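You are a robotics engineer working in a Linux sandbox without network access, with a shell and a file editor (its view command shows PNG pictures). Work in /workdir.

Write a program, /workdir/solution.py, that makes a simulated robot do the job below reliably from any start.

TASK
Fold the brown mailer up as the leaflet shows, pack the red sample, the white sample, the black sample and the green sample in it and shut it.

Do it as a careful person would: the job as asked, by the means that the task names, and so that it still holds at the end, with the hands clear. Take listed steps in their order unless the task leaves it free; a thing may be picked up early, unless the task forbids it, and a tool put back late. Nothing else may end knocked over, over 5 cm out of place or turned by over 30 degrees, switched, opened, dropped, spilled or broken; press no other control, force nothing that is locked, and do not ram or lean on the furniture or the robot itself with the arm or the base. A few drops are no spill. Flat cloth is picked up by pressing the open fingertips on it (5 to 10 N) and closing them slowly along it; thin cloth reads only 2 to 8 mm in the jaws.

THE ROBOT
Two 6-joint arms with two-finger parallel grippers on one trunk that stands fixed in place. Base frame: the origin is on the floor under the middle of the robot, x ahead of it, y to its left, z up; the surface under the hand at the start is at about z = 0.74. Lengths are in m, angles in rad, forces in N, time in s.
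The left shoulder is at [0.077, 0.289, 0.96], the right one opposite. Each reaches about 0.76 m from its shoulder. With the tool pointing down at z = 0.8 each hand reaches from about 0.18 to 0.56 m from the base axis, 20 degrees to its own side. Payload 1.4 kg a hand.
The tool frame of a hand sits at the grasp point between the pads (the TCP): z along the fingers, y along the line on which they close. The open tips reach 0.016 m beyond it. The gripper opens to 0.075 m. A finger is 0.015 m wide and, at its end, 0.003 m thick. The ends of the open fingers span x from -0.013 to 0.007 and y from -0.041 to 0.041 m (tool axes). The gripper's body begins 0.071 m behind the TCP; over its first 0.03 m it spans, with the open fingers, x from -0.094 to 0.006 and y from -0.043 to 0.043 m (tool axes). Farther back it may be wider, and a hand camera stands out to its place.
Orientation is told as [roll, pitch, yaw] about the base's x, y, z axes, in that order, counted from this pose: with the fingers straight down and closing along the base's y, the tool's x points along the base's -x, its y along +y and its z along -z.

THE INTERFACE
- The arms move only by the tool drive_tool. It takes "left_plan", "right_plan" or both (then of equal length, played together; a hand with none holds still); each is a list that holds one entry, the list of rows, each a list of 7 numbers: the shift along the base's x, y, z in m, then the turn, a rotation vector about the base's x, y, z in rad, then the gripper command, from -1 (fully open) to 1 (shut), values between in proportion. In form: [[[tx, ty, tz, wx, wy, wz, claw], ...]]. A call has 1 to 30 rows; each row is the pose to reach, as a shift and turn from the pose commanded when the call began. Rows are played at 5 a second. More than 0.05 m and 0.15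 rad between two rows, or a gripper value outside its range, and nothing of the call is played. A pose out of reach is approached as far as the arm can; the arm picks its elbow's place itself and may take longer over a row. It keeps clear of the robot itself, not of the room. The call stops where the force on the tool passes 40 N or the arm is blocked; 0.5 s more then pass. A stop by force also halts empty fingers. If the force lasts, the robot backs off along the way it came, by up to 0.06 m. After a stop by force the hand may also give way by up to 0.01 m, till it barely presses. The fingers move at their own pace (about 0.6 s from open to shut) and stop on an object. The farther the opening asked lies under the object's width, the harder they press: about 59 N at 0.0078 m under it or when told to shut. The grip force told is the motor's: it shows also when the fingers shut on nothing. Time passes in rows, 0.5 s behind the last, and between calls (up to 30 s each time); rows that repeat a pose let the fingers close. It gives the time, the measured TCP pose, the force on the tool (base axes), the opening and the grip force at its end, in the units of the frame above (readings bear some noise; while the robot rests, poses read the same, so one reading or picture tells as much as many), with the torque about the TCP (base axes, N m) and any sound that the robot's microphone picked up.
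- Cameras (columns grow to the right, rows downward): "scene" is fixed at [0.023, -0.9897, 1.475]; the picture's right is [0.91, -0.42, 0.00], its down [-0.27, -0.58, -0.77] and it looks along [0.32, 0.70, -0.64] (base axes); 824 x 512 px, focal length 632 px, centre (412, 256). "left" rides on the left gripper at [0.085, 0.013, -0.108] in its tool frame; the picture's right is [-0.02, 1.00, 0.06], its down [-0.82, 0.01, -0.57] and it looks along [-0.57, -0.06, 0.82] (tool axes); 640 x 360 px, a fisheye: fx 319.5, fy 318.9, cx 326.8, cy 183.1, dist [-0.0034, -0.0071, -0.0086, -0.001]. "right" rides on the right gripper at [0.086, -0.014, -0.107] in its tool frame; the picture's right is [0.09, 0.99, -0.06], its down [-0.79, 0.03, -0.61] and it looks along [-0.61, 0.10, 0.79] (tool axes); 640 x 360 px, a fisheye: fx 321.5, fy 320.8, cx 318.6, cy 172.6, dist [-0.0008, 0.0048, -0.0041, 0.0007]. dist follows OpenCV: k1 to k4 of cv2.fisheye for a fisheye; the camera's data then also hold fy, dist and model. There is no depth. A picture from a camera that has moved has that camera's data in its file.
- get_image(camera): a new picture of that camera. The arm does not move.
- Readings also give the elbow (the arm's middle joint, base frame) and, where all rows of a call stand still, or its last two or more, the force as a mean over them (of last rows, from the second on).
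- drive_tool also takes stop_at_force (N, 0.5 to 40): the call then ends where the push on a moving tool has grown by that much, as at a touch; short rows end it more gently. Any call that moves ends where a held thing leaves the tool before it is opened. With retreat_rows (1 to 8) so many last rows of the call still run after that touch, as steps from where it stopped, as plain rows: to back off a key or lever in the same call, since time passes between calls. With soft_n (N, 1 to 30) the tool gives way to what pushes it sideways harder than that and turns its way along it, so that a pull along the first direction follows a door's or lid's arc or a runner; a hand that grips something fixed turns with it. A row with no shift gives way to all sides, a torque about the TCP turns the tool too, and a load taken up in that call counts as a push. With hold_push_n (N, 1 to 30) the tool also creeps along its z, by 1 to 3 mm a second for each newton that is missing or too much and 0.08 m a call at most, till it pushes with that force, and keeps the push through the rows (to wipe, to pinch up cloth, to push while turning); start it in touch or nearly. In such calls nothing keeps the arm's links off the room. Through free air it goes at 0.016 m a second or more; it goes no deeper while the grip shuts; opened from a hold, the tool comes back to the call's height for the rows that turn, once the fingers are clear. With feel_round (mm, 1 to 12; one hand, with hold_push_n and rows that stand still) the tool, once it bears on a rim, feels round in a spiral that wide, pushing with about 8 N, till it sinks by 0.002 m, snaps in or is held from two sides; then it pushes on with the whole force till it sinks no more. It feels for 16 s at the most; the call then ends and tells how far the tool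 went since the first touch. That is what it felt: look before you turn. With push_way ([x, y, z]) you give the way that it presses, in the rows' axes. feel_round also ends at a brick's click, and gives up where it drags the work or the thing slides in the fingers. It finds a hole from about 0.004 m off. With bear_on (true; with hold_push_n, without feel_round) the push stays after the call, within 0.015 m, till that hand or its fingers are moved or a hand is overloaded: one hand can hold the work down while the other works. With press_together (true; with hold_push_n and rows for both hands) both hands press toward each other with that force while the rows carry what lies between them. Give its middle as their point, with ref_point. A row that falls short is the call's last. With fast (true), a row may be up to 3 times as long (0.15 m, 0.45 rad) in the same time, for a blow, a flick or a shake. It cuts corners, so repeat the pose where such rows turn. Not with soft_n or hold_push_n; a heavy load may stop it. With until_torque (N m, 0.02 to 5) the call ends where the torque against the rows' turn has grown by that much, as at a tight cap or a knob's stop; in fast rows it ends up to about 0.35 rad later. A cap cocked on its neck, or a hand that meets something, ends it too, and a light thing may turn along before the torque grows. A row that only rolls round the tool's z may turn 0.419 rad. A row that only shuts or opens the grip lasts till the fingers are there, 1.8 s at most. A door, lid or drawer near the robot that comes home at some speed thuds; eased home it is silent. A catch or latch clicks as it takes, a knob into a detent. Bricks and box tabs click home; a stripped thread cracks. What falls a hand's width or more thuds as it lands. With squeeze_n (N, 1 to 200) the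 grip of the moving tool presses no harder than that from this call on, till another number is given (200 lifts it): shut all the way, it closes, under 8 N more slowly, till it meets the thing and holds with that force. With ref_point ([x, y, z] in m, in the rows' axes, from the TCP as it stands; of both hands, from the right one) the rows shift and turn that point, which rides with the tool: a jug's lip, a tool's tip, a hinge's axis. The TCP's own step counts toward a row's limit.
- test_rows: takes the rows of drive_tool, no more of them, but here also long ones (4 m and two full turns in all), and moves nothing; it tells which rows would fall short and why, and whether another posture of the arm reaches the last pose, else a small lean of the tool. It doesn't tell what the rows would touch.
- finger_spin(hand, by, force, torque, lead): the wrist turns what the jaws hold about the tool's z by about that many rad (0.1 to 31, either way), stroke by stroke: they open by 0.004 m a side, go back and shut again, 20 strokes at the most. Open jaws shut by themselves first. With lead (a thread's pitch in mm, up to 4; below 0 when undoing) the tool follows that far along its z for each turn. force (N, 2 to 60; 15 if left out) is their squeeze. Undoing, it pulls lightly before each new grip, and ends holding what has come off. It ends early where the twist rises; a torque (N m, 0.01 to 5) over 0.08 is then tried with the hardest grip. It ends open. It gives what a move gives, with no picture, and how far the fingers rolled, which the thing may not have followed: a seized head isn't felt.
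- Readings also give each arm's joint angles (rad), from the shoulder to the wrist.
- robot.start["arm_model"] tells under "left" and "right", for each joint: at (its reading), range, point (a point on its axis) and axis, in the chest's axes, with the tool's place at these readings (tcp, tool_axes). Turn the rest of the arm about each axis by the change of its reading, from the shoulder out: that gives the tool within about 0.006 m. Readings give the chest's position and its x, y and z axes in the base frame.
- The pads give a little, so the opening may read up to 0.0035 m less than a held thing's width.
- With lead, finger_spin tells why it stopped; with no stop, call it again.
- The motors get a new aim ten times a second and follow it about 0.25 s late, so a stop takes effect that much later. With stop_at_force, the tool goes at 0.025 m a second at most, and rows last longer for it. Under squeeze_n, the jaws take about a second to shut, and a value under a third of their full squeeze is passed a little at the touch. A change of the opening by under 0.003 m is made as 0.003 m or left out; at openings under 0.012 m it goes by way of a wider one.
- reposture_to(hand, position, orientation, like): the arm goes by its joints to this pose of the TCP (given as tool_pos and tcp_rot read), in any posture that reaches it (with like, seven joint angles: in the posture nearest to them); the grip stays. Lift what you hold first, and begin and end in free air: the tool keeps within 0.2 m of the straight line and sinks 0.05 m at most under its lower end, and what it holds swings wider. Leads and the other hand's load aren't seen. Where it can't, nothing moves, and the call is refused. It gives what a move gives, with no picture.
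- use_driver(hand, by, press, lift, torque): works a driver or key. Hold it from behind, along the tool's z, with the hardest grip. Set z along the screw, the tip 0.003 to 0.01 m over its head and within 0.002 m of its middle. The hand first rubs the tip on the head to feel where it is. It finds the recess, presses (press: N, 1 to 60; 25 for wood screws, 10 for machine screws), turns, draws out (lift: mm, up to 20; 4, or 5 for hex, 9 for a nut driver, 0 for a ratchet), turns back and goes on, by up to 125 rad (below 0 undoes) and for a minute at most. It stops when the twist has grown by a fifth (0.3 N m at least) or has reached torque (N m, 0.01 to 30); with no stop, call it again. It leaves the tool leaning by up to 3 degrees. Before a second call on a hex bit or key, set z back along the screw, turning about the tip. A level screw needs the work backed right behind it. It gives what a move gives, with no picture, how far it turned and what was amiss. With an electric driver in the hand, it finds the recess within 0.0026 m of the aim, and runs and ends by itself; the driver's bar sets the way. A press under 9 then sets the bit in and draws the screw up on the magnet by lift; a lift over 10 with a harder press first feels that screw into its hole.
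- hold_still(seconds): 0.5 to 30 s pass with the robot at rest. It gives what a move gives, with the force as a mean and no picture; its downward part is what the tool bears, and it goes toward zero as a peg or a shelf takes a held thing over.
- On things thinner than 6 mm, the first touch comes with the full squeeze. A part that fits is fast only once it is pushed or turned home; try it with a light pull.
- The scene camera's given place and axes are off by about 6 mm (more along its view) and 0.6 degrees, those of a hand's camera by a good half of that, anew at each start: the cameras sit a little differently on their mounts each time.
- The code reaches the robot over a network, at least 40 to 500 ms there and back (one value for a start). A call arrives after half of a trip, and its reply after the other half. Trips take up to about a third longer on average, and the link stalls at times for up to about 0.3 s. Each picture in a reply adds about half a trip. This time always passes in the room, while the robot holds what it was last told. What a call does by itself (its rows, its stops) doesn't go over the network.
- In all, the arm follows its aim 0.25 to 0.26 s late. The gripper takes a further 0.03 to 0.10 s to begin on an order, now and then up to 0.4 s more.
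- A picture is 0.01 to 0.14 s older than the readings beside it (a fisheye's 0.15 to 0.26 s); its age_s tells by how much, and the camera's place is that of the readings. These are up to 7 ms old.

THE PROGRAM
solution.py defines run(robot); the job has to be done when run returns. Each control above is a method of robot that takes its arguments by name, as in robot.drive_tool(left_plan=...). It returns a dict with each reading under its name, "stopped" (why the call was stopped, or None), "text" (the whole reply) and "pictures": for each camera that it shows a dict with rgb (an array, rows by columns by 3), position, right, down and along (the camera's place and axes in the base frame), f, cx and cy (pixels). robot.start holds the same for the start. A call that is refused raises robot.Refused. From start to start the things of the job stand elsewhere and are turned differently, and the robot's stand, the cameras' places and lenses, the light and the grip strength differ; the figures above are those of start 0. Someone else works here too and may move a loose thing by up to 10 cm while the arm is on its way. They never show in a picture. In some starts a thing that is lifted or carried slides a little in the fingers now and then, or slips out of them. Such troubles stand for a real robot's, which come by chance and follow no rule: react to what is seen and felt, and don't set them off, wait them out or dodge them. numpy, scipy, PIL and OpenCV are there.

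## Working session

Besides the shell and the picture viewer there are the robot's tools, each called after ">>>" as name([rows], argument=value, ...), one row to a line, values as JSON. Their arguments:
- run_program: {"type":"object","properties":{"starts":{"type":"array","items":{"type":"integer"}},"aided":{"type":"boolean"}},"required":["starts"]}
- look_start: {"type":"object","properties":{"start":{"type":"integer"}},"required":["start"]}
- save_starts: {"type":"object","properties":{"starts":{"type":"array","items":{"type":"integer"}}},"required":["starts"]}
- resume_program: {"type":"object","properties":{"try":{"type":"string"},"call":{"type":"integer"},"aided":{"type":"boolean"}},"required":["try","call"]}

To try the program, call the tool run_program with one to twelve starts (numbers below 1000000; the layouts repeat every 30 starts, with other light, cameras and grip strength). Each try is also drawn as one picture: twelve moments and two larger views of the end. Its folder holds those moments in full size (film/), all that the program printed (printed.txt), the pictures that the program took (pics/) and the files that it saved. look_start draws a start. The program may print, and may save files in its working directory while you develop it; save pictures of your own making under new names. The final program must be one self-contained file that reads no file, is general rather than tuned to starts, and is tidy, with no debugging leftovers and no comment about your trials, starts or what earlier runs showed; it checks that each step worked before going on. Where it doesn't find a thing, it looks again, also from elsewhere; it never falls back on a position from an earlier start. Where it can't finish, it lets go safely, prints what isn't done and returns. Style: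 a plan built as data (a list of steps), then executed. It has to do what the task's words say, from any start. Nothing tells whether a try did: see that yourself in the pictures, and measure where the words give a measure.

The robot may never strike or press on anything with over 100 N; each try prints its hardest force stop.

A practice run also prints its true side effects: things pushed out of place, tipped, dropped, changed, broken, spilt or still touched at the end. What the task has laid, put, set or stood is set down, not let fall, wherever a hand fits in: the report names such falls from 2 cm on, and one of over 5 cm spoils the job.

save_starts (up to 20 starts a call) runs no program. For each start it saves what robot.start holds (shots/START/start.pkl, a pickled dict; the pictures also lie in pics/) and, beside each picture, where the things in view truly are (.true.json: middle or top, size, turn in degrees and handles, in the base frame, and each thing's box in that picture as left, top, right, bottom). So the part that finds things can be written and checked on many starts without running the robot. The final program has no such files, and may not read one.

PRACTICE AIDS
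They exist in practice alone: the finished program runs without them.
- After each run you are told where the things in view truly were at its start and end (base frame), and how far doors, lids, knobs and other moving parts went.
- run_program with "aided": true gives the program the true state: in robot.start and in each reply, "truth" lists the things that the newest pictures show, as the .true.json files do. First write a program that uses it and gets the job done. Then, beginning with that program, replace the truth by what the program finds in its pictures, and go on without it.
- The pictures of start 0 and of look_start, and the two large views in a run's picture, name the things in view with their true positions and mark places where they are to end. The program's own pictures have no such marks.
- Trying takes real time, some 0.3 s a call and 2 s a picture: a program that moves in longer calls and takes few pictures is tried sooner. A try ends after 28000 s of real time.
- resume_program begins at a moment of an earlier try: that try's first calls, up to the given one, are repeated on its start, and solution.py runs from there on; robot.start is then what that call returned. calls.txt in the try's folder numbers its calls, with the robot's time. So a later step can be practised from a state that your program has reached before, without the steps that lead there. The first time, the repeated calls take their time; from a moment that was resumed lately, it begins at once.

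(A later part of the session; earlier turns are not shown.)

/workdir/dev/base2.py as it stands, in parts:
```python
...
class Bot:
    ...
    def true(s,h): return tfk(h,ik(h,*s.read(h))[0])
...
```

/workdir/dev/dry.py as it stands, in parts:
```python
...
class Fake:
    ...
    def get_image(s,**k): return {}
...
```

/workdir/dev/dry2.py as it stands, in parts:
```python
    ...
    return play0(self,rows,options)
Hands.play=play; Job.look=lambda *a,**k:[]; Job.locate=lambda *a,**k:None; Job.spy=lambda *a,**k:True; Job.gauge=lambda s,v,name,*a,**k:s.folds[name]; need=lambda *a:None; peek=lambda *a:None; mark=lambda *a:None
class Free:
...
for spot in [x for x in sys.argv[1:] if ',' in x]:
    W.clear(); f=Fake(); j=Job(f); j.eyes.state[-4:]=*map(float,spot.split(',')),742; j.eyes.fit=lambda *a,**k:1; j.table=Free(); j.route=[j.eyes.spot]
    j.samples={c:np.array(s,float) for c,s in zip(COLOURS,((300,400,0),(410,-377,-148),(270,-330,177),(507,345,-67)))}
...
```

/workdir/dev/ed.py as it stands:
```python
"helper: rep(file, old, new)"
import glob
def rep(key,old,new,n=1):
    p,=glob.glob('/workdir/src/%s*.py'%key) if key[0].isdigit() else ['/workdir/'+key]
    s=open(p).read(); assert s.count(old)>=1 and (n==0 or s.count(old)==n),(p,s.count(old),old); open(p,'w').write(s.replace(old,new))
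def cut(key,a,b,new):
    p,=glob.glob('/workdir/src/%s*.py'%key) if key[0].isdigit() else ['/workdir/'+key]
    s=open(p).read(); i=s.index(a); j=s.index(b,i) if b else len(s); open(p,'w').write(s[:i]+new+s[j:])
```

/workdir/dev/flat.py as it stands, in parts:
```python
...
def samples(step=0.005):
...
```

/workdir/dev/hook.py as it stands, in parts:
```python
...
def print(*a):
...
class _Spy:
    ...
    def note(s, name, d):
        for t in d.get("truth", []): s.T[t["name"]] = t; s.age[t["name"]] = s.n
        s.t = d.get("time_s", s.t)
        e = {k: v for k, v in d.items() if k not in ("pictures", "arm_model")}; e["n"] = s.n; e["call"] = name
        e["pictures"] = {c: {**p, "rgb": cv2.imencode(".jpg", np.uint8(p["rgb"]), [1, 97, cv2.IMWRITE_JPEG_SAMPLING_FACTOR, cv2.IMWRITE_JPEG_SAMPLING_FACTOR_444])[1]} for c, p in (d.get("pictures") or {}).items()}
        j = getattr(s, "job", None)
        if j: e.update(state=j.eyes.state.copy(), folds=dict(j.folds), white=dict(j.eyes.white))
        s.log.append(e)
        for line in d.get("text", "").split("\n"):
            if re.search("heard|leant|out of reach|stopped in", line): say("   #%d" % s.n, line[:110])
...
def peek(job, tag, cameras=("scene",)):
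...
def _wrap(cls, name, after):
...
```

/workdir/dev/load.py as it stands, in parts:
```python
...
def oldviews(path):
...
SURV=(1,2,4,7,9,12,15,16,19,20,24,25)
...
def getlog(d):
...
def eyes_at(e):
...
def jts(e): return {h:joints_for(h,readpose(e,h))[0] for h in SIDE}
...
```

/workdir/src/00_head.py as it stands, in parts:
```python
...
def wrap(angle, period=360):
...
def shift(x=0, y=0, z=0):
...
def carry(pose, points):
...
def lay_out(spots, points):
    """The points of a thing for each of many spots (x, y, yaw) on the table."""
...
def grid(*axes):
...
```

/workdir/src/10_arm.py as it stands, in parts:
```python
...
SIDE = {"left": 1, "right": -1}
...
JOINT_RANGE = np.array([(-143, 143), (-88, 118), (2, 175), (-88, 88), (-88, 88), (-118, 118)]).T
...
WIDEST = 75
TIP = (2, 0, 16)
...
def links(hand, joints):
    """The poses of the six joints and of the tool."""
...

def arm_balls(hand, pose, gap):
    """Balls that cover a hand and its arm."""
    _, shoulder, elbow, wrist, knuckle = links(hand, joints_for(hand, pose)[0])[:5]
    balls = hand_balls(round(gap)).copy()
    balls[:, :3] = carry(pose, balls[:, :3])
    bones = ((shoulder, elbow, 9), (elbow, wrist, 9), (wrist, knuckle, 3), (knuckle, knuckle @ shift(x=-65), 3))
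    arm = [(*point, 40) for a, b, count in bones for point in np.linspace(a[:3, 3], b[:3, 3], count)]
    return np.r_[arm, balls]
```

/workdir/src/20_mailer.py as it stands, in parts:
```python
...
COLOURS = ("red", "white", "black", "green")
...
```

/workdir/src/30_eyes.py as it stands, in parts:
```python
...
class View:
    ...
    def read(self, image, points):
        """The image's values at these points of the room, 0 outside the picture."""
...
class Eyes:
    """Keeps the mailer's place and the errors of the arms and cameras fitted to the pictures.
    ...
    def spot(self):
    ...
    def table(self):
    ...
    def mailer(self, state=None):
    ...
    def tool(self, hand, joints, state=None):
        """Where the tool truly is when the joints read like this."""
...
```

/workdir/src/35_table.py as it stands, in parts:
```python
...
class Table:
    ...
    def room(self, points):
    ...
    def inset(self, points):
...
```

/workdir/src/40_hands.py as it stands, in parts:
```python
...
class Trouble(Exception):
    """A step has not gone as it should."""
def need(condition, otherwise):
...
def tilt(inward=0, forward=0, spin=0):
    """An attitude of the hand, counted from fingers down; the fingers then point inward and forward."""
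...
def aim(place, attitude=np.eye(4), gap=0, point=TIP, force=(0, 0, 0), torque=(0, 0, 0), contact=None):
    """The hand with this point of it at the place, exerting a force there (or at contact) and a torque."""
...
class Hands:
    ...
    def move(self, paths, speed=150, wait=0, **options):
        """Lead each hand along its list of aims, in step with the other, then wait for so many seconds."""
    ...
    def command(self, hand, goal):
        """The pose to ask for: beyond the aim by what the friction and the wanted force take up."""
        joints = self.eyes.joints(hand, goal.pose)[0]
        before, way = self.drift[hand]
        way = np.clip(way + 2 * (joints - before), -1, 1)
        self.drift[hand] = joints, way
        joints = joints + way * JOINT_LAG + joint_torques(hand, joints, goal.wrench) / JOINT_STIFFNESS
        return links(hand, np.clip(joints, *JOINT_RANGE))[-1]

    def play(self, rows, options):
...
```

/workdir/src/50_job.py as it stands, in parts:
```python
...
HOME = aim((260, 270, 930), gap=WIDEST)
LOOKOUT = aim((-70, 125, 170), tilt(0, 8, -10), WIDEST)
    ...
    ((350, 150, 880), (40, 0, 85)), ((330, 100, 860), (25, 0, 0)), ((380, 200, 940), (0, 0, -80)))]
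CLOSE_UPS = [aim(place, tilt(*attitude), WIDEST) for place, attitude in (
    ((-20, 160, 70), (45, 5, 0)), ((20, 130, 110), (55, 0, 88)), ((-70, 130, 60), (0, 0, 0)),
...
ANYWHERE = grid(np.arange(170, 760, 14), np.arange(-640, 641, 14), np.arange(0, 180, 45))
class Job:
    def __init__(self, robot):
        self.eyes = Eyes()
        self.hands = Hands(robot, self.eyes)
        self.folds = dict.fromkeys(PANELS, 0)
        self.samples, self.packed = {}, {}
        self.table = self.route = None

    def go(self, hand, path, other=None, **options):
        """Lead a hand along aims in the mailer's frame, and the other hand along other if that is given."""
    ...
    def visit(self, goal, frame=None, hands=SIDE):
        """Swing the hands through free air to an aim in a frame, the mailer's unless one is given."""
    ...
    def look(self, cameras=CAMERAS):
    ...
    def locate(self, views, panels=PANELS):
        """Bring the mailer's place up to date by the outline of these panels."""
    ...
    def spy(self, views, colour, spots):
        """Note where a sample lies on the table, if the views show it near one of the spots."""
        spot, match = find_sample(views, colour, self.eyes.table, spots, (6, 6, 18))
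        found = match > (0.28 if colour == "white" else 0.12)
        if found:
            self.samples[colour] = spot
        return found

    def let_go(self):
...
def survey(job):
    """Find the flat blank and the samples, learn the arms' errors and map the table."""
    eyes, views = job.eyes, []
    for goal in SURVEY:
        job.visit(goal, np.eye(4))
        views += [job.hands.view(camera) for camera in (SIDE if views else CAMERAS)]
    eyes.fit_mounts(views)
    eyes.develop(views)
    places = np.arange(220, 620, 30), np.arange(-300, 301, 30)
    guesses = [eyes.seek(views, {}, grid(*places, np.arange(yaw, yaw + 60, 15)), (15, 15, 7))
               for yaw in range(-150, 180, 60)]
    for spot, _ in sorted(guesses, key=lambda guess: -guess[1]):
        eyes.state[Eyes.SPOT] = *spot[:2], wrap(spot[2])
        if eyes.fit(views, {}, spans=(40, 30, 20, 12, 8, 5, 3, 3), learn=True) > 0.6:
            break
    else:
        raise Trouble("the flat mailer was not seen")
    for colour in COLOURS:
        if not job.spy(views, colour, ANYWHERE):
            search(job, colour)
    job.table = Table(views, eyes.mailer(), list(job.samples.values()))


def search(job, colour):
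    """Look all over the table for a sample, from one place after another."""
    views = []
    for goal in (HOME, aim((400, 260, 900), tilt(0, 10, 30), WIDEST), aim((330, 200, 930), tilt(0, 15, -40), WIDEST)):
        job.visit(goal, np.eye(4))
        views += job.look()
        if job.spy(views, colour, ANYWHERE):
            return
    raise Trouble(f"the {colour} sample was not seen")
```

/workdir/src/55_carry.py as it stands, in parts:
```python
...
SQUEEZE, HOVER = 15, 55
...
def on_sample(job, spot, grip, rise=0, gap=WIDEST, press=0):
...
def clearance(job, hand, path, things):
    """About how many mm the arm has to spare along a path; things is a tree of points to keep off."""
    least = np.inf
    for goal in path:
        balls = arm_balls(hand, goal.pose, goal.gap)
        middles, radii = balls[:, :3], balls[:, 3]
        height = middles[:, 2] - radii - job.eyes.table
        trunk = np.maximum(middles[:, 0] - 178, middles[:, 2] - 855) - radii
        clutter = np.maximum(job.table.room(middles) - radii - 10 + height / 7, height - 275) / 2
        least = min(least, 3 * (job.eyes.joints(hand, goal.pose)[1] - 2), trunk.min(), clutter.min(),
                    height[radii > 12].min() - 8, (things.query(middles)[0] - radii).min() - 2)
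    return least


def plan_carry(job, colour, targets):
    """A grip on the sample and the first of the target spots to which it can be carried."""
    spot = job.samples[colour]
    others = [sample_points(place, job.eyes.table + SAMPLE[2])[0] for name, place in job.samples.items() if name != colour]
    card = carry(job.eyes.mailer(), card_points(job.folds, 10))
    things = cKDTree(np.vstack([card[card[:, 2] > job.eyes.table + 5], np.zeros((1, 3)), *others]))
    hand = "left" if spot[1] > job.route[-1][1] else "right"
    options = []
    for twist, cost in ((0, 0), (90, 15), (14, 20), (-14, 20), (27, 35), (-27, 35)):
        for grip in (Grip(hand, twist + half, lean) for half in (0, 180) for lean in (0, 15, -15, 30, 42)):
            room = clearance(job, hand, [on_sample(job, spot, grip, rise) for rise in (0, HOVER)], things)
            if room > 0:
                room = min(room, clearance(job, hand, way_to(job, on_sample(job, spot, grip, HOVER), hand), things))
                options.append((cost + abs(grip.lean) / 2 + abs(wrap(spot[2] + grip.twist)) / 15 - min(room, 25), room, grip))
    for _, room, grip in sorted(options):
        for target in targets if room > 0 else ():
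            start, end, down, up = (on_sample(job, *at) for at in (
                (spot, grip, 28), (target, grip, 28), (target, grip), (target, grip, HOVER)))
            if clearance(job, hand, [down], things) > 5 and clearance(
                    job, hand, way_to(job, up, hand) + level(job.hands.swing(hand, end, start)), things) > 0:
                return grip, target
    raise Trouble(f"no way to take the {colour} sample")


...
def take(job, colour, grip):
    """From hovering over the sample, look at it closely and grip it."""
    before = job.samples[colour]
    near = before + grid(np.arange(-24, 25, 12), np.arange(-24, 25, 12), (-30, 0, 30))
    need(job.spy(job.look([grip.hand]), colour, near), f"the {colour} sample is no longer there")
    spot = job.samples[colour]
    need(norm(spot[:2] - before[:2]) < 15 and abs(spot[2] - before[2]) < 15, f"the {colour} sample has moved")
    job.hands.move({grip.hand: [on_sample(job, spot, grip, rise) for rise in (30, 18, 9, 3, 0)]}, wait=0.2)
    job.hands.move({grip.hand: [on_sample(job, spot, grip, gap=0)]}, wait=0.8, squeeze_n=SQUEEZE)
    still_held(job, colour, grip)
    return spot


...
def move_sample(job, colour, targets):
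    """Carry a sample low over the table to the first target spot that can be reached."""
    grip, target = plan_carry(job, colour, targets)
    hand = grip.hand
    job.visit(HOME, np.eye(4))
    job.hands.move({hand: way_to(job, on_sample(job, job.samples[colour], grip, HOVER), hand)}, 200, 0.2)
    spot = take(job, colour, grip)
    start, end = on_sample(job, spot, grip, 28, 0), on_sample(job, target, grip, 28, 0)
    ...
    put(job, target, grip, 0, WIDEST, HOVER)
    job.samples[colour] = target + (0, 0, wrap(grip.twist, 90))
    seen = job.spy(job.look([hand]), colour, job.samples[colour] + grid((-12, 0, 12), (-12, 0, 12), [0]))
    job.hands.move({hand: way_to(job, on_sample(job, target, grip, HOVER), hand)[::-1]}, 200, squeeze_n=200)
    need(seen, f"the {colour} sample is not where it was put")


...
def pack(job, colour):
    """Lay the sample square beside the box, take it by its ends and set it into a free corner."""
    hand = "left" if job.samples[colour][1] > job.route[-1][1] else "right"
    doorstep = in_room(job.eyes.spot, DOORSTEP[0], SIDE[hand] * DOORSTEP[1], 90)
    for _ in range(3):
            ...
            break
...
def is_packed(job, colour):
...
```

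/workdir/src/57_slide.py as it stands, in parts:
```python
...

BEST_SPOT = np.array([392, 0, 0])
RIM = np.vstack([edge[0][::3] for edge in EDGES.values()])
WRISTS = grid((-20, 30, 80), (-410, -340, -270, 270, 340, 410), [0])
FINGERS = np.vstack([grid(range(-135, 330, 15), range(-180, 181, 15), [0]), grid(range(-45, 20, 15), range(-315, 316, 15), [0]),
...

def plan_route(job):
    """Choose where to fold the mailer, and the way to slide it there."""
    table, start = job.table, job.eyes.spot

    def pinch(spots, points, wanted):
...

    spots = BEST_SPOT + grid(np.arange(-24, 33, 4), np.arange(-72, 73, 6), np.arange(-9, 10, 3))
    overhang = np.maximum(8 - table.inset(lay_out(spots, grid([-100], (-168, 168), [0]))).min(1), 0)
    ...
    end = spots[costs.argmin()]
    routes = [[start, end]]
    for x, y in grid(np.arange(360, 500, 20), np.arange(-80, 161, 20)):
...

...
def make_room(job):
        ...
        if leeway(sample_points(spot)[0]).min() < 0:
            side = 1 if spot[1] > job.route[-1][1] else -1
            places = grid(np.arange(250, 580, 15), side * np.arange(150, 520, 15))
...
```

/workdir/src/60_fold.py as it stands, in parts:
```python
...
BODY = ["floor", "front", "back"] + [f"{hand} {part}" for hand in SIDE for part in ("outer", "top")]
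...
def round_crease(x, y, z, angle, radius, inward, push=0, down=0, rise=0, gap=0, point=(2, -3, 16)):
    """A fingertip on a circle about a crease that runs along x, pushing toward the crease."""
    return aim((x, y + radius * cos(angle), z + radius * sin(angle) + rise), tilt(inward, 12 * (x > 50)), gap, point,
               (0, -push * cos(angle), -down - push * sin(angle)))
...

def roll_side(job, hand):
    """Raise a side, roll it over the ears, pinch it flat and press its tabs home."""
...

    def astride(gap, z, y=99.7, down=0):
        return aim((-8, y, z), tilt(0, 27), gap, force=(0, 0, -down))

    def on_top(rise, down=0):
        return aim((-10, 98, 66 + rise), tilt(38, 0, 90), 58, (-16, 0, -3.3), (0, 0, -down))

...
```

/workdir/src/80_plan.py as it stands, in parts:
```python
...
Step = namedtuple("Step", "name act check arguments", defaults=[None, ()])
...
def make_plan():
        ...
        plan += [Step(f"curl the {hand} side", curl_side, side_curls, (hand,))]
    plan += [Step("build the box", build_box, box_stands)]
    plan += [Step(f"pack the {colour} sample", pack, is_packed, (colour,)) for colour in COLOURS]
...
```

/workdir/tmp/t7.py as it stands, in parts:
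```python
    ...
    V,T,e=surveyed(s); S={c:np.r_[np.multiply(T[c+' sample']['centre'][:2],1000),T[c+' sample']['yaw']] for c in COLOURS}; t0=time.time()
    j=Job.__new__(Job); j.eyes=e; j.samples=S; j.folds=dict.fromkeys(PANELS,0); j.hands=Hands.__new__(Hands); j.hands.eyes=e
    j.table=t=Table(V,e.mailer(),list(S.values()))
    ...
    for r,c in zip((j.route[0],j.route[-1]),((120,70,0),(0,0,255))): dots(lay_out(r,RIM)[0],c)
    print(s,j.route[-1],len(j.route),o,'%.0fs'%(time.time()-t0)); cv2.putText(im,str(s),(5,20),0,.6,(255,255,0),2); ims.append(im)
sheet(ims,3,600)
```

```bash
cd /workdir && python - <<'E'
exec(open('dev/ed.py').read())
rep('10','''def arm_balls(hand, pose, gap):''','''def before_trunk(balls):
    """About how far the balls keep out of the room that the robot guards before its trunk."""
    x, _, z, radius = balls.T
    return np.maximum(x - radius - 176, 2 * (z - radius - 865)).min()


def arm_balls(hand, pose, gap):''')
rep('40','''        return links(hand, np.clip(joints, *JOINT_RANGE))[-1]
''','''        pose = links(hand, np.clip(joints, *JOINT_RANGE))[-1]
        return shift(x=max(0, -before_trunk(arm_balls(hand, pose, goal.gap)))) @ pose
''')
rep('55','''        trunk = np.maximum(middles[:, 0] - 178, middles[:, 2] - 855) - radii
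''','')
rep('55','trunk.min()','before_trunk(balls) - 5')
rep('60','tilt(inward, 12 * (x > 50))','tilt(inward, x / 8)')
cut('57','BEST_SPOT =','RIM =','BEST_SPOT = np.array([390, 0, 0])\n')
cut('57','    spots = BEST_SPOT + grid(','    routes = [[start, end]]','''    spots = BEST_SPOT + grid(np.arange(-24, 25, 4), np.arange(-72, 73, 6), np.arange(-6, 7, 2))
    overhang = np.maximum(8 - table.inset(lay_out(spots, grid([-100], (-168, 168), [0]))).min(1), 0)
    awkward = (((spots - BEST_SPOT) / (5, 12, 1.5)) ** 2).sum(1) + pinch(spots, WRISTS, 50)
    job.berth = spots[awkward.argmin()]
    end = spots[np.argmin(awkward + overhang + 2 * pinch(spots, RIM, 22) + 10 * (table.room(lay_out(spots, RIM)) < 5).sum(1))]
''')
rep('57','"""Choose where to fold the mailer, and the way to slide it there."""','"""Choose where to fold the blank, the way to slide it there, and a berth for the box."""')
rep('57','''    plan_route(job)
    swept''','''    take_stock(job)
    plan_route(job)
    swept''')
rep('50','self.table = self.route = None','self.table = self.route = self.berth = None')
rep('50','''        if not job.spy(views, colour, ANYWHERE):
            search(job, colour)
''','''        job.spy(views, colour, ANYWHERE)
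    take_stock(job)
''')
cut('50','def search(job, colour):',None,'''def take_stock(job):
    """Look all over the table, from one place after another, for the samples whose place is not known."""
    views = []
    missing = [colour for colour in COLOURS if colour not in {**job.samples, **job.packed}]
    for goal in SEARCH:
        if missing:
            job.visit(goal, np.eye(4))
            views += job.look()
            missing = [colour for colour in missing if not job.spy(views, colour, ANYWHERE)]
    need(not missing, f"the {' and the '.join(missing)} sample cannot be seen")


''')
rep('50','CLOSE_UPS = ','''SEARCH = [HOME, aim((400, 260, 920), tilt(0, 10, 30), WIDEST), aim((330, 200, 930), tilt(0, 15, -40), WIDEST)]
CLOSE_UPS = ''')
rep('50','''        found = match > (0.28 if colour == "white" else 0.12)
        if found:
            self.samples[colour] = spot
        return found
''','''        self.samples.pop(colour, None)
        if match > (0.28 if colour == "white" else 0.12):
            self.samples[colour] = spot
        return colour in self.samples
''')
rep('55','''    job.hands.move({grip.hand: [on_sample(job, spot, grip, rise) for rise in (30, 18, 9, 3, 0)]}, wait=0.2)
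''','''    del job.samples[colour]
    job.hands.move({grip.hand: [on_sample(job, spot, grip, rise) for rise in (30, 18, 9, 3, 0)]}, wait=0.2)
''')
rep('55','''    job.samples[colour] = target + (0, 0, wrap(grip.twist, 90))
    seen = job.spy(job.look([hand]), colour, job.samples[colour] + grid((-12, 0, 12), (-12, 0, 12), [0]))
''','''    seen = job.spy(job.look([hand]), colour, target + grid((-12, 0, 12), (-12, 0, 12), [wrap(grip.twist, 90)]))
''')
rep('55','''    hand = "left" if job.samples[colour][1] > job.route[-1][1] else "right"
    doorstep''','''    if colour not in job.samples and is_packed(job, colour):
        return
    take_stock(job)
    hand = "left" if job.samples[colour][1] > job.berth[1] else "right"
    doorstep''')
rep('55','''    hand = "left" if spot[1] > job.route[-1][1] else "right"''','''    hand = "left" if spot[1] > job.berth[1] else "right"''')
rep('57','side = 1 if spot[1] > job.route[-1][1] else -1','side = 1 if spot[1] > job.berth[1] else -1')
rep('60','''    def astride(gap, z, y=99.7, down=0):
        return aim((-8, y, z), tilt(0, 27), gap, force=(0, 0, -down))

''','')
rep('60','''def roll_side(job, hand):''','''def astride(gap, z, y=99.7, down=0):
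    return aim((-8, y, z), tilt(0, 27), gap, force=(0, 0, -down))


def roll_side(job, hand):''')
s=open('src/60_fold.py').read()+'''def berth_box(job):
    """Take the box by a side and slide it to where both hands reach its lid."""
    for _ in range(4):
        start = job.eyes.spot
        if all(abs(start - job.berth) < (5, 10, 2.5)):
            return
        hand = "left" if start[1] + job.berth[1] > 0 else "right"
        job.go(hand, [astride(40, 100), astride(40, 32), astride(0, 32)], wait=0.8, squeeze_n=SQUEEZE)
        job.eyes.state[Eyes.SPOT] = job.berth
        job.go(hand, [astride(0, 33)], speed=60, wait=0.2)
        job.go(hand, [astride(40, 32)] * 3 + [astride(40, 100)], squeeze_n=200)
        job.visit(LOOKOUT)
        job.locate(job.look(), BODY)
    raise Trouble("the box does not follow the hand")


'''
open('src/60_fold.py','w').write(s)
rep('80','''[Step("build the box", build_box, box_stands)]''','''[Step("build the box", build_box, box_stands), Step("set the box straight", berth_box)]''')
E
python dev/dry2.py 390,0,0 368,60,0 372,72,4 410,30,0 steps=3-10;python dev/dry2.py 395,10,2.5 385,-10,-2.5 370,18,-3 steps=12-20; python tmp/t7.py; dev/build
```

```text
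== 390,0,0 246s 69 calls
== 368,60,0 246s 69 calls
  BODY stand_walls:118 3 right cam
  BODY stand_walls:123 5 right cam
  LIMIT roll_side:155 -3 24 right [ 25  25 125  11 -33 120]
  LIMIT build_box:165 -3 0 right [ 25  34 129  13 -23 120]
  LIMIT box_stands:170 2 0 right [ 25  19 121  21 -31 116]
== 372,72,4 246s 69 calls
  LIMIT lift_wall:87 2 7 right [30 75 28 71  0 27]
  LIMIT roll_side:155 1 30 right [ 25  39 123  20 -19 116]
  LIMIT build_box:165 1 0 right [ 25  38 122  18 -23 116]
== 410,30,0 246s 69 calls
  LIMIT lift_wall:87 1 7 right [24 78 21 75  0 24]Traceback (most recent call last):
  File "/workdir/dev/dry2.py", line 55, in <module>
    st.act(j,*st.arguments)
    ~~~~~~^^^^^^^^^^^^^^^^^
  File "/workdir/src/55_carry.py", line 114, in pack
    hand = "left" if job.samples[colour][1] > job.berth[1] else "right"
                                              ~~~~~~~~~^^^
TypeError: 'NoneType' object is not subscriptable
Traceback (most recent call last):
  File "/workdir/tmp/t7.py", line 20, in <module>
    make_room(j)
    ~~~~~~~~~^^^
  File "/workdir/src/57_slide.py", line 46, in make_room
    take_stock(job)
    ~~~~~~~~~~^^^^^
  File "/workdir/src/50_job.py", line 111, in take_stock
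    missing = [colour for colour in COLOURS if colour not in {**job.samples, **job.packed}]
                                                                               ^^^^^^^^^^
AttributeError: 'Job' object has no attribute 'packed'
```

```bash
cd /workdir && python - <<'E'
exec(open('dev/ed.py').read())
rep('dev/dry2.py','j.route=[j.eyes.spot]','j.route=[j.eyes.spot]; j.berth=j.eyes.spot')
rep('dev/dry2.py','Job.spy=lambda *a,**k:True','Job.spy=lambda s,v,c,spots:s.samples.__setitem__(c,spots.mean(0)) or True')
rep('tmp/t7.py','j.samples=S;','j.samples=S; j.packed={};')
rep('tmp/t7.py','print(s,j.route[-1],','print(s,j.route[-1],j.berth,')
rep('dev/hook.py','''e["n"] = s.n; e["call"] = name''','''e["n"] = s.n; e["call"] = name
        e["where"] = " ".join([f.name for f in _tb.extract_stack() if "solution" in f.filename and f.name not in ("note", "g", "play", "move", "go", "view", "run", "carry_out", "<listcomp>", "<dictcomp>")][-1:])''')
open('dev/peek.py','w').write('''
def _after_move(hands, out, paths, speed=150, *a, **k):
    if speed < 210: hands.robot.get_image(camera="scene")
_wrap(Hands, "move", _after_move)
''')
open('dev/tr','w').write('''#!/usr/bin/env python
"tr RUN a b [w]: tips in mailer frame (w: world), forces, gaps per call; truth changes"
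exec(open('/workdir/dev/load.py').read())
L=getlog(sys.argv[1]); a,b=map(int,sys.argv[2:4]); AB={"front wall": "F", "back wall": "B", "lid": "LID", "tuck flap": "TK"}; seen={}
for h in SIDE:
    for k, v in (("lid wing", "W"), ("front ear", "fe"), ("back ear", "be"), ("outer wall", "O"), ("wall top", "T"), ("inner wall", "I")): AB[f"{h} {k}"] = h[0] + v
I=lambda v:','.join('%d'%round(x) for x in v)
for e in L:
    o=''
    if 'left_tool_pos' in e and 'state' in e:
        y=eyes_at(e); M=shift(z=-y.table) if 'w' in sys.argv[4:] else inv(y.mailer()); q=jts(e); o='\\n%d %s'%(e['n'],e.get('where','')[:9])
        for h in SIDE:
            v=np.r_[carry(M@y.tool(h,q[h]),TIP),e[h+'_opening']*1000,e[h+'_ft_force']]
            if abs(v-seen.get(h,0)).max()>2.5 and 'q' not in sys.argv[4:]: o+=' %s %s g%.0f'%(h[0].upper(),I(v[:3]),v[3])+(' F'+I(v[4:]) if abs(v[4:]).max()>3.5 else ''); seen[h]=v
        o+=' '+(e['stopped'] or '')[:70]+''.join(re.findall('heard.*',e['text']))+' |'
    for t in e.get('truth',[]):
        k=t['name'].replace('brown mailer ','')
        if k in AB and abs(t['now']-seen.get(k,0))>2.5: o+=' %s%d'%(AB[k],round(t['now'])); seen[k]=t['now']
        if k=='brown mailer' or 'sample' in k:
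            v=np.r_[np.multiply(t['centre'],1000),wrap(t['yaw']+90*(k=='brown mailer')),t.get('tilt',0)]
            if abs(v-seen.get(k,0)).max()>1.5: o+=' %s(%s)'%('M' if k=='brown mailer' else k[:3],I(v)); seen[k]=v
    if a<=e['n']<=b: print(o,end='')
print()
''')
E
python dev/dry2.py 395,10,2.5 385,-10,-2.5 370,18,-3 steps=12-20; python tmp/t7.py; dev/build dev/peek.py
```

```text
== 395,10,2.5 291s 108 calls
== 385,-10,-2.5 291s 108 calls
  LIMIT crease_lid:47 3 13 right [ 12  29 148 -85 -39  91]
== 370,18,-3 290s 108 calls
  BODY take:70 6 right cam
  BODY take:71 6 right cam
  LIMIT fold_wing:31 -4 7 right [ 11  35 121  -5 -61 121]
  LIMIT fold_wing:33 -4 1 right [ 11  36 118  -3 -61 121]
  LIMIT fold_wing:35 -4 1 right [ 11  35 121  -5 -61 121]
  LIMIT crease_lid:46 1 8 right [ 13  21 108  27 -51 117]
  LIMIT crease_lid:47 1 13 right [ 19  29 150 -87 -32  91]
1 [390.  60.   4.] [390.   0.   0.] 2  g180/0 b0/0 w0/0 r180/30 1s
2 [370.  60.   0.] [390.   0.   0.] 4  g0/0 r0/0 1s
4 [374.  60.   6.] [390.   0.   0.] 2  g0/0 b180/15 w0/30 1s
7 [390.   0.   0.] [390.   0.   0.] 4  w0/0 r0/0 1s
9 [390.  36.   0.] [390.  36.   0.] 4  w0/15 g0/15 1s
12 [386.  72.   0.] [386.  72.   0.] 2  w0/-15 b0/-15 1s
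15 [374.  12.  -2.] [382.  12.  -4.] 2  r180/30 1s
16 [374.  72.   6.] [394.  66.   0.] 2  g180/0 w0/0 1s
19 [386.  36.   2.] [386.  36.   2.] 2  b180/0 w180/30 1s
20 [390.   0.   0.] [390.   0.   0.] 2  r-14/42 1s
24 [374.  42.   0.] [390.   0.   0.] 2  b0/0 w0/30 1s
25 [374.  36.  -2.] [390.   0.   0.] 4  r0/0 1s
```

```bash
cd /workdir && python - <<'E'
import json,glob
import numpy as np
for s in range(30):
    T={}
    for f in glob.glob(f'shots/{s}/**/*.true.json',recursive=True):
        d=json.load(open(f)); d=d if isinstance(d,list) else d.get('things',d)
        for t in d: T[t['name']]=t
    m=T.get('brown mailer')
    print(s,'M',m and (int(m['centre'][0]*1000),int(m['centre'][1]*1000),int((m['yaw']+270)%360-180)),*['%s(%d,%d)h%d'%(k[:6],t['centre'][0]*1000,t['centre'][1]*1000,t['size'][2]*1000) for k,t in T.items() if 'mailer' not in k and 'sample' not in k and 'size' in t and 'centre' in t and abs(t['centre'][1])<.53])
E
```

```text
0 M (319, -69, 10)
1 M (304, 44, 7)
2 M (415, 101, 5)
3 M (397, -2, -12)
4 M (285, 37, 4)
5 M (434, 6, 1) leafle(700,-399)h265
6 M (343, -75, -10)
7 M (419, -27, 120)
8 M (391, -7, -2)
9 M (505, 100, -150)
10 M (379, -68, 8)
11 M (458, -49, -25)
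12 M (407, 196, -87)
13 M (447, -5, 25)
14 M (290, 71, -5)
15 M (282, -6, -8)
16 M (371, 135, 6)
17 M (441, -12, 27)
18 M (390, -97, -3)
19 M (429, -1, -157)
20 M (360, -91, -4)
21 M (388, 18, -17)
22 M (438, 112, 0)
23 M (413, -149, -5)
24 M (372, 151, -3)
25 M (404, 26, 31)
26 M (410, 69, -2)
27 M (318, 76, -5)
28 M (426, 133, 27)
29 M (364, -54, -19)
```

```bash
cd /workdir && python - <<'E'
exec(open('dev/ed.py').read())
rep('57','(-410, -340, -270, 270, 340, 410)','(-360, -300, -240, 240, 300, 360)')
rep('57','pinch(spots, WRISTS, 50)','pinch(spots, WRISTS, 30) / 2')
E
python tmp/t7.py; python - <<'E'
exec(open('/workdir/dev/load.py').read())
for s in SURV:
    V,T=oldviews(f'runs/049_start{s}')
    print(s,*['%s(%d,%d)h%d'%(k[:9],t['centre'][0]*1000,t['centre'][1]*1000,t['size'][2]*1000) for k,t in T.items() if 'mailer' not in k and 'sample' not in k and 'size' in t and 'centre' in t and abs(t['centre'][1])<.53],end='; ')
E
dev/build dev/peek.py
```

```text
1 [390.  66.   2.] [390.   0.   0.] 2  g180/0 b0/0 w0/0 r180/30 1s
2 [370.  60.   0.] [390.   0.   0.] 4  g0/0 r0/0 1s
4 [386.  72.   4.] [390.   0.   0.] 2  g0/0 b180/15 w0/30 1s
7 [390.   0.   0.] [390.   0.   0.] 4  w0/0 r0/0 1s
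9 [390.  30.   2.] [390.   0.   0.] 4  r180/0 w0/15 g0/15 1s
12 [390.  24.   0.] [390.  12.   0.] 4  r0/42 b0/-15 1s
15 [374.   0.   0.] [386.   0.  -2.] 2  r180/30 1s
16 [382.  72.   6.] [390.  12.   0.] 2  g180/0 w0/0 1s
19 [390.   0.   0.] [390.   0.   0.] 2  b180/0 w180/30 1s
20 [390.   0.   0.] [390.   0.   0.] 2  r-14/42 1s
24 [378.  54.   0.] [390.   0.   0.] 2  b0/0 w0/30 1s
25 [374.  36.  -2.] [390.   0.   0.] 4  r0/0 1s
1; 2 glue bott(551,-409)h175; 4; 7; 9; 12 white spi(439,-428)h247; 15 glue bott(274,528)h175; 16 glue bott(383,-425)h175 white spi(546,-373)h247; 19; 20; 24 wood stai(383,-417)h118 glue bott(542,-395)h175; 25 glue bott(340,-520)h175; 
```

>>> run_program(starts=[8,7], aided=true)

```text
start 8: the program ran to its end; ended at 165 s after 118 calls; force stops 0; side effects: none; picture: runs/052_start8/film.png
truly, at the start (base frame, m): brown mailer middle [0.391, -0.007, 0.748], turned -92.0 degrees; red sample middle [0.28, 0.346, 0.756], turned 0.0 degrees; brown mailer inside top [0.395, -0.007, 0.75], turned -92.0 degrees; white sample middle [0.41, -0.377, 0.756], turned -148.0 degrees; black sample middle [0.283, -0.264, 0.756], turned 177.0 degrees; green sample middle [0.507, 0.285, 0.756], turned -67.0 degrees; brown mailer left front ear middle [0.302, 0.125, 0.748], turned to -0.0 degrees (shut 90.0, open 0.0); brown mailer right front ear middle [0.293, -0.132, 0.748], turned to -0.0 degrees (shut 90.0, open 0.0); brown mailer right outer wall middle [0.387, -0.142, 0.748], turned to 0.0 degrees (shut 90.0, open 0.0); brown mailer right wall top middle [0.386, -0.176, 0.748], turned to 0.0 degrees (shut 90.0, open 0.0); brown mailer left outer wall middle [0.396, 0.128, 0.748], turned to 0.0 degrees (shut 90.0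, open 0.0); brown mailer left wall top middle [0.397, 0.163, 0.748], turned to 0.0 degrees (shut 90.0, open 0.0); brown mailer right inner wall middle [0.385, -0.211, 0.748], turned to 0.0 degrees (shut 90.0, open 0.0); brown mailer left inner wall middle [0.398, 0.197, 0.748], turned to 0.0 degrees (shut 90.0, open 0.0); brown mailer front wall middle [0.296, -0.003, 0.748], turned to 0.0 degrees (shut 90.0, open 0.0); brown mailer right back ear middle [0.481, -0.138, 0.748], turned to 0.0 degrees (shut 90.0, open 0.0)
truly, at the end (base frame, m): brown mailer middle [0.392, -0.009, 0.748], turned -89.0 degrees; red sample middle [0.28, 0.346, 0.756], turned 0.0 degrees; brown mailer inside top [0.396, -0.009, 0.75], turned -89.0 degrees; white sample middle [0.41, -0.377, 0.756], turned -148.0 degrees; black sample middle [0.27, -0.299, 0.756], turned 176.0 degrees; green sample middle [0.507, 0.285, 0.756], turned -67.0 degrees; brown mailer right front ear middle [0.299, -0.139, 0.748], turned to 0.0 degrees (shut 90.0, open 0.0); brown mailer left front ear middle [0.296, 0.118, 0.748], turned to 0.0 degrees (shut 90.0, open 0.0); brown mailer left outer wall middle [0.39, 0.126, 0.748], turned to 0.0 degrees (shut 90.0, open 0.0); brown mailer right outer wall middle [0.394, -0.144, 0.748], turned to 0.0 degrees (shut 90.0, open 0.0); brown mailer left wall top middle [0.39, 0.161, 0.748], turned to 0.0 degrees (shut 90.0, open 0.0); brown mailer right wall top middle [0.394, -0.179, 0.748], turned to 0.0 degrees (shut 90.0, open 0.0); brown mailer left inner wall middle [0.389, 0.195, 0.748], turned to -0.0 degrees (shut 90.0, open 0.0); brown mailer right inner wall middle [0.394, -0.213, 0.748], turned to 0.0 degrees (shut 90.0, open 0.0); brown mailer front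 wall middle [0.297, -0.011, 0.748], turned to 0.0 degrees (shut 90.0, open 0.0); brown mailer left back ear middle [0.484, 0.12, 0.748], turned to 0.0 degrees (shut 90.0, open 0.0)
truly, parts that move: brown mailer left front ear turns from 90 (shut) to 0 (open) degrees: -0 at the start, -0 to 0.9 on the way, 0 at the end; brown mailer right front ear turns from 90 (shut) to 0 (open) degrees: -0 at the start, -0 to -0 on the way, 0 at the end; brown mailer right outer wall turns from 90 (shut) to 0 (open) degrees: 0 at the start, 0 to 0 on the way, 0 at the end; brown mailer right wall top turns from 90 (shut) to 0 (open) degrees: 0 at the start, 0 to 0 on the way, 0 at the end; brown mailer left outer wall turns from 90 (shut) to 0 (open) degrees: 0 at the start, 0 to 0 on the way, 0 at the end; brown mailer left wall top turns from 90 (shut) to 0 (open) degrees: 0 at the start, 0 to 0 on the way, 0 at the end; brown mailer right inner wall turns from 90 (shut) to 0 (open) degrees: 0 at the start, 0 to 0 on the way, 0 at the end; brown mailer left inner wall turns from 90 (shut) to 0 (open) degrees: 0 at the start, 0 to 0 on the way, -0 at the end
fold the left front ear: it does not look done
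fold the left front ear: it does not look done
fold the left front ear: it does not look done
Not done: fold the left front ear; fold the left back ear; curl the left side; f

start 7: the program ran to its end; ended at 245 s after 173 calls; force stops 3, the hardest at 40 N; side effects: none; picture: runs/052_start7/film.png
truly, at the start (base frame, m): brown mailer middle [0.419, -0.027, 0.746], turned 30.0 degrees; red sample middle [0.522, 0.307, 0.754], turned 15.0 degrees; brown mailer inside top [0.417, -0.024, 0.748], turned 30.0 degrees; white sample middle [0.377, -0.329, 0.754], turned -123.0 degrees; black sample middle [0.479, -0.343, 0.754], turned 32.0 degrees; green sample middle [0.321, 0.362, 0.754], turned 27.0 degrees; brown mailer lid middle [0.325, 0.137, 0.746], turned to -0.0 degrees (shut 90.0, open 0.0); brown mailer back wall middle [0.371, 0.056, 0.746], turned to -0.0 degrees (shut 90.0, open 0.0); brown mailer left lid wing middle [0.224, 0.081, 0.746], turned to 0.0 degrees (shut 90.0, open 0.0); brown mailer tuck flap middle [0.28, 0.216, 0.746], turned to -0.0 degrees (shut 90.0, open 0.0); brown mailer left back ear middle [0.261, -0.009, 0.746], turned to 0.0 degrees (shut 90.0, open 0.0); brown mailer right lid wing middle [0.424, 0.196, 0.746], turned to 0.0 degrees (shut 90.0, open 0.0); brown mailer right back ear middle [0.484, 0.119, 0.746], turned to 0.0 degrees (shut 90.0, open 0.0); brown mailer left outer wall middle [0.302, -0.094, 0.746], turned to 0.0 degrees (shut 90.0, open 0.0); brown mailer left wall top middle [0.272, -0.112, 0.746], turned to 0.0 degrees (shut 90.0, open 0.0); brown mailer right outer wall middle [0.536, 0.04, 0.746], turned to 0.0 degrees (shut 90.0, open 0.0)
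truly, at the end (base frame, m): brown mailer middle [0.395, -0.009, 0.746], turned -85.0 degrees; red sample middle [0.457, 0.375, 0.754], turned 16.0 degrees; brown mailer inside top [0.399, -0.008, 0.748], turned -85.0 degrees; white sample middle [0.372, -0.387, 0.754], turned -124.0 degrees; black sample middle [0.479, -0.343, 0.754], turned 32.0 degrees; green sample middle [0.321, 0.362, 0.754], turned 27.0 degrees; brown mailer right front ear middle [0.312, -0.145, 0.746], turned to 0.0 degrees (shut 90.0, open 0.0); brown mailer left front ear middle [0.289, 0.111, 0.746], turned to 0.0 degrees (shut 90.0, open 0.0); brown mailer right outer wall middle [0.407, -0.143, 0.746], turned to 0.0 degrees (shut 90.0, open 0.0); brown mailer right wall top middle [0.41, -0.178, 0.746], turned to 0.1 degrees (shut 90.0, open 0.0); brown mailer left outer wall middle [0.383, 0.126, 0.746], turned to 0.0 degrees (shut 90.0, open 0.0); brown mailer left wall top middle [0.38, 0.16, 0.746], turned to 0.0 degrees (shut 90.0, open 0.0); brown mailer right inner wall middle [0.413, -0.212, 0.746], turned to 0.1 degrees (shut 90.0, open 0.0); brown mailer left inner wall middle [0.377, 0.195, 0.746], turned to 0.0 degrees (shut 90.0, open 0.0); brown mailer front wall middle [0.3, -0.017, 0.746], turned to 0.0 degrees (shut 90.0, open 0.0); brown mailer right back ear middle [0.5, -0.129, 0.746], turned to 0.1 degrees (shut 90.0, open 0.0)
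truly, parts that move: brown mailer lid turns from 90 (shut) to 0 (open) degrees: -0 at the start, -0 to -0 on the way, -0 at the end; brown mailer back wall turns from 90 (shut) to 0 (open) degrees: -0 at the start, -0 to -0 on the way, 0 at the end; brown mailer left lid wing turns from 90 (shut) to 0 (open) degrees: 0 at the start, 0 to 0.1 on the way, 0.1 at the end; brown mailer tuck flap turns from 90 (shut) to 0 (open) degrees: -0 at the start, -0 to -0 on the way, 0 at the end; brown mailer left back ear turns from 90 (shut) to 0 (open) degrees: 0 at the start, 0 to 0.1 on the way, 0.1 at the end; brown mailer right lid wing turns from 90 (shut) to 0 (open) degrees: 0 at the start, 0 to 0.1 on the way, 0.1 at the end; brown mailer right back ear turns from 90 (shut) to 0 (open) degrees: 0 at the start, 0 to 0.1 on the way, 0.1 at the end; brown mailer left outer wall turns from 90 (shut) to 0 (open) degrees: 0 at the start, 0 to 0 on the way, 0 at the end
fold the left front ear: stopped in row 4 (left hand): the force on th
fold the left front ear: stopped in row 4 (left hand): the force on th
fold the left front ear: stopped in row 4 (left hand): the force on th
Not done: fold the left front ear; fold the left back ear; curl the left side; f
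```

```bash
cd /workdir && dev/o
```

```text
09:40
== runs/052_start7
#19 21s 0 find the mailer and the  | [418 -28 120 746] err[-1.2 -1.1 -0.3  0.4]
#53 81s 1 move samples out of the  | [418 -28 120 746] err[-1.2 -1.1 -0.3  0.4]
   fit 0.10 [373.7 -30.5  61.3]
   fit 0.14 [355.9  -9.   40.6]
#113 154s 2 slide the mailer between | [391   1   3 746] err[-1.7 -0.4 -0.1  0.4]
#131 179s 3 look at the mailer close | [392   0   3 747] err[-1.3 -1.5  0.   0.5]
   #140 stopped in row 4 (left hand): the force on the tool passed its limit at 40 N (the readings are from after the 
!! fold the left front ear: stopped in row 4 (left hand): the force on the tool passed its limit at 40 N (the readings are from after the stop); the commanded pose is now the measured one
   #154 stopped in row 4 (left hand): the force on the tool passed its limit at 40 N (the readings are from after the 
!! fold the left front ear: stopped in row 4 (left hand): the force on the tool passed its limit at 40 N (the readings are from after the stop); the commanded pose is now the measured one
   #168 stopped in row 4 (left hand): the force on the tool passed its limit at 40 N (the readings are from after the 
!! fold the left front ear: stopped in row 4 (left hand): the force on the tool passed its limit at 40 N (the readings are from after the stop); the commanded pose is now the measured one
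#173 245s 4 fold the left front ear | [392  -7   5 747] err[-2.7  2.2 -0.2  0.5]
!! Not done: fold the left front ear; fold the left back ear; curl the left side; fold the right front ear; fold the right back ear; curl the right side; build the box; set the box straight; pack the red sample; pack the white sample; pack the black sample; pack the green sample; fold the wings and the flap; shut the lid
real 280s cpu 18s
== runs/052_start8
#19 20s 0 find the mailer and the  | [391  -8  -2 749] err[-0.4 -0.5  0.   1.3]
#36 52s 1 move samples out of the  | [391  -8  -2 749] err[-0.4 -0.5  0.   1.3]
#46 62s 2 slide the mailer between | [391   0   0 749] err[-0.4 -0.4 -0.4  1.3]
#64 86s 3 look at the mailer close | [391  -1   0 749] err[-0.5 -0.6 -0.4  1.1]
!! fold the left front ear: it does not look done
!! fold the left front ear: it does not look done
!! fold the left front ear: it does not look done
#118 164s 4 fold the left front ear | [391  -7   0 749] err[-0.8  2.2 -0.7  1.1]
!! Not done: fold the left front ear; fold the left back ear; curl the left side; fold the right front ear; fold the right back ear; curl the right side; build the box; set the box straight; pack the red sample; pack the white sample; pack the black sample; pack the green sample; fold the wings and the flap; shut the lid
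real 193s cpu 15s
```

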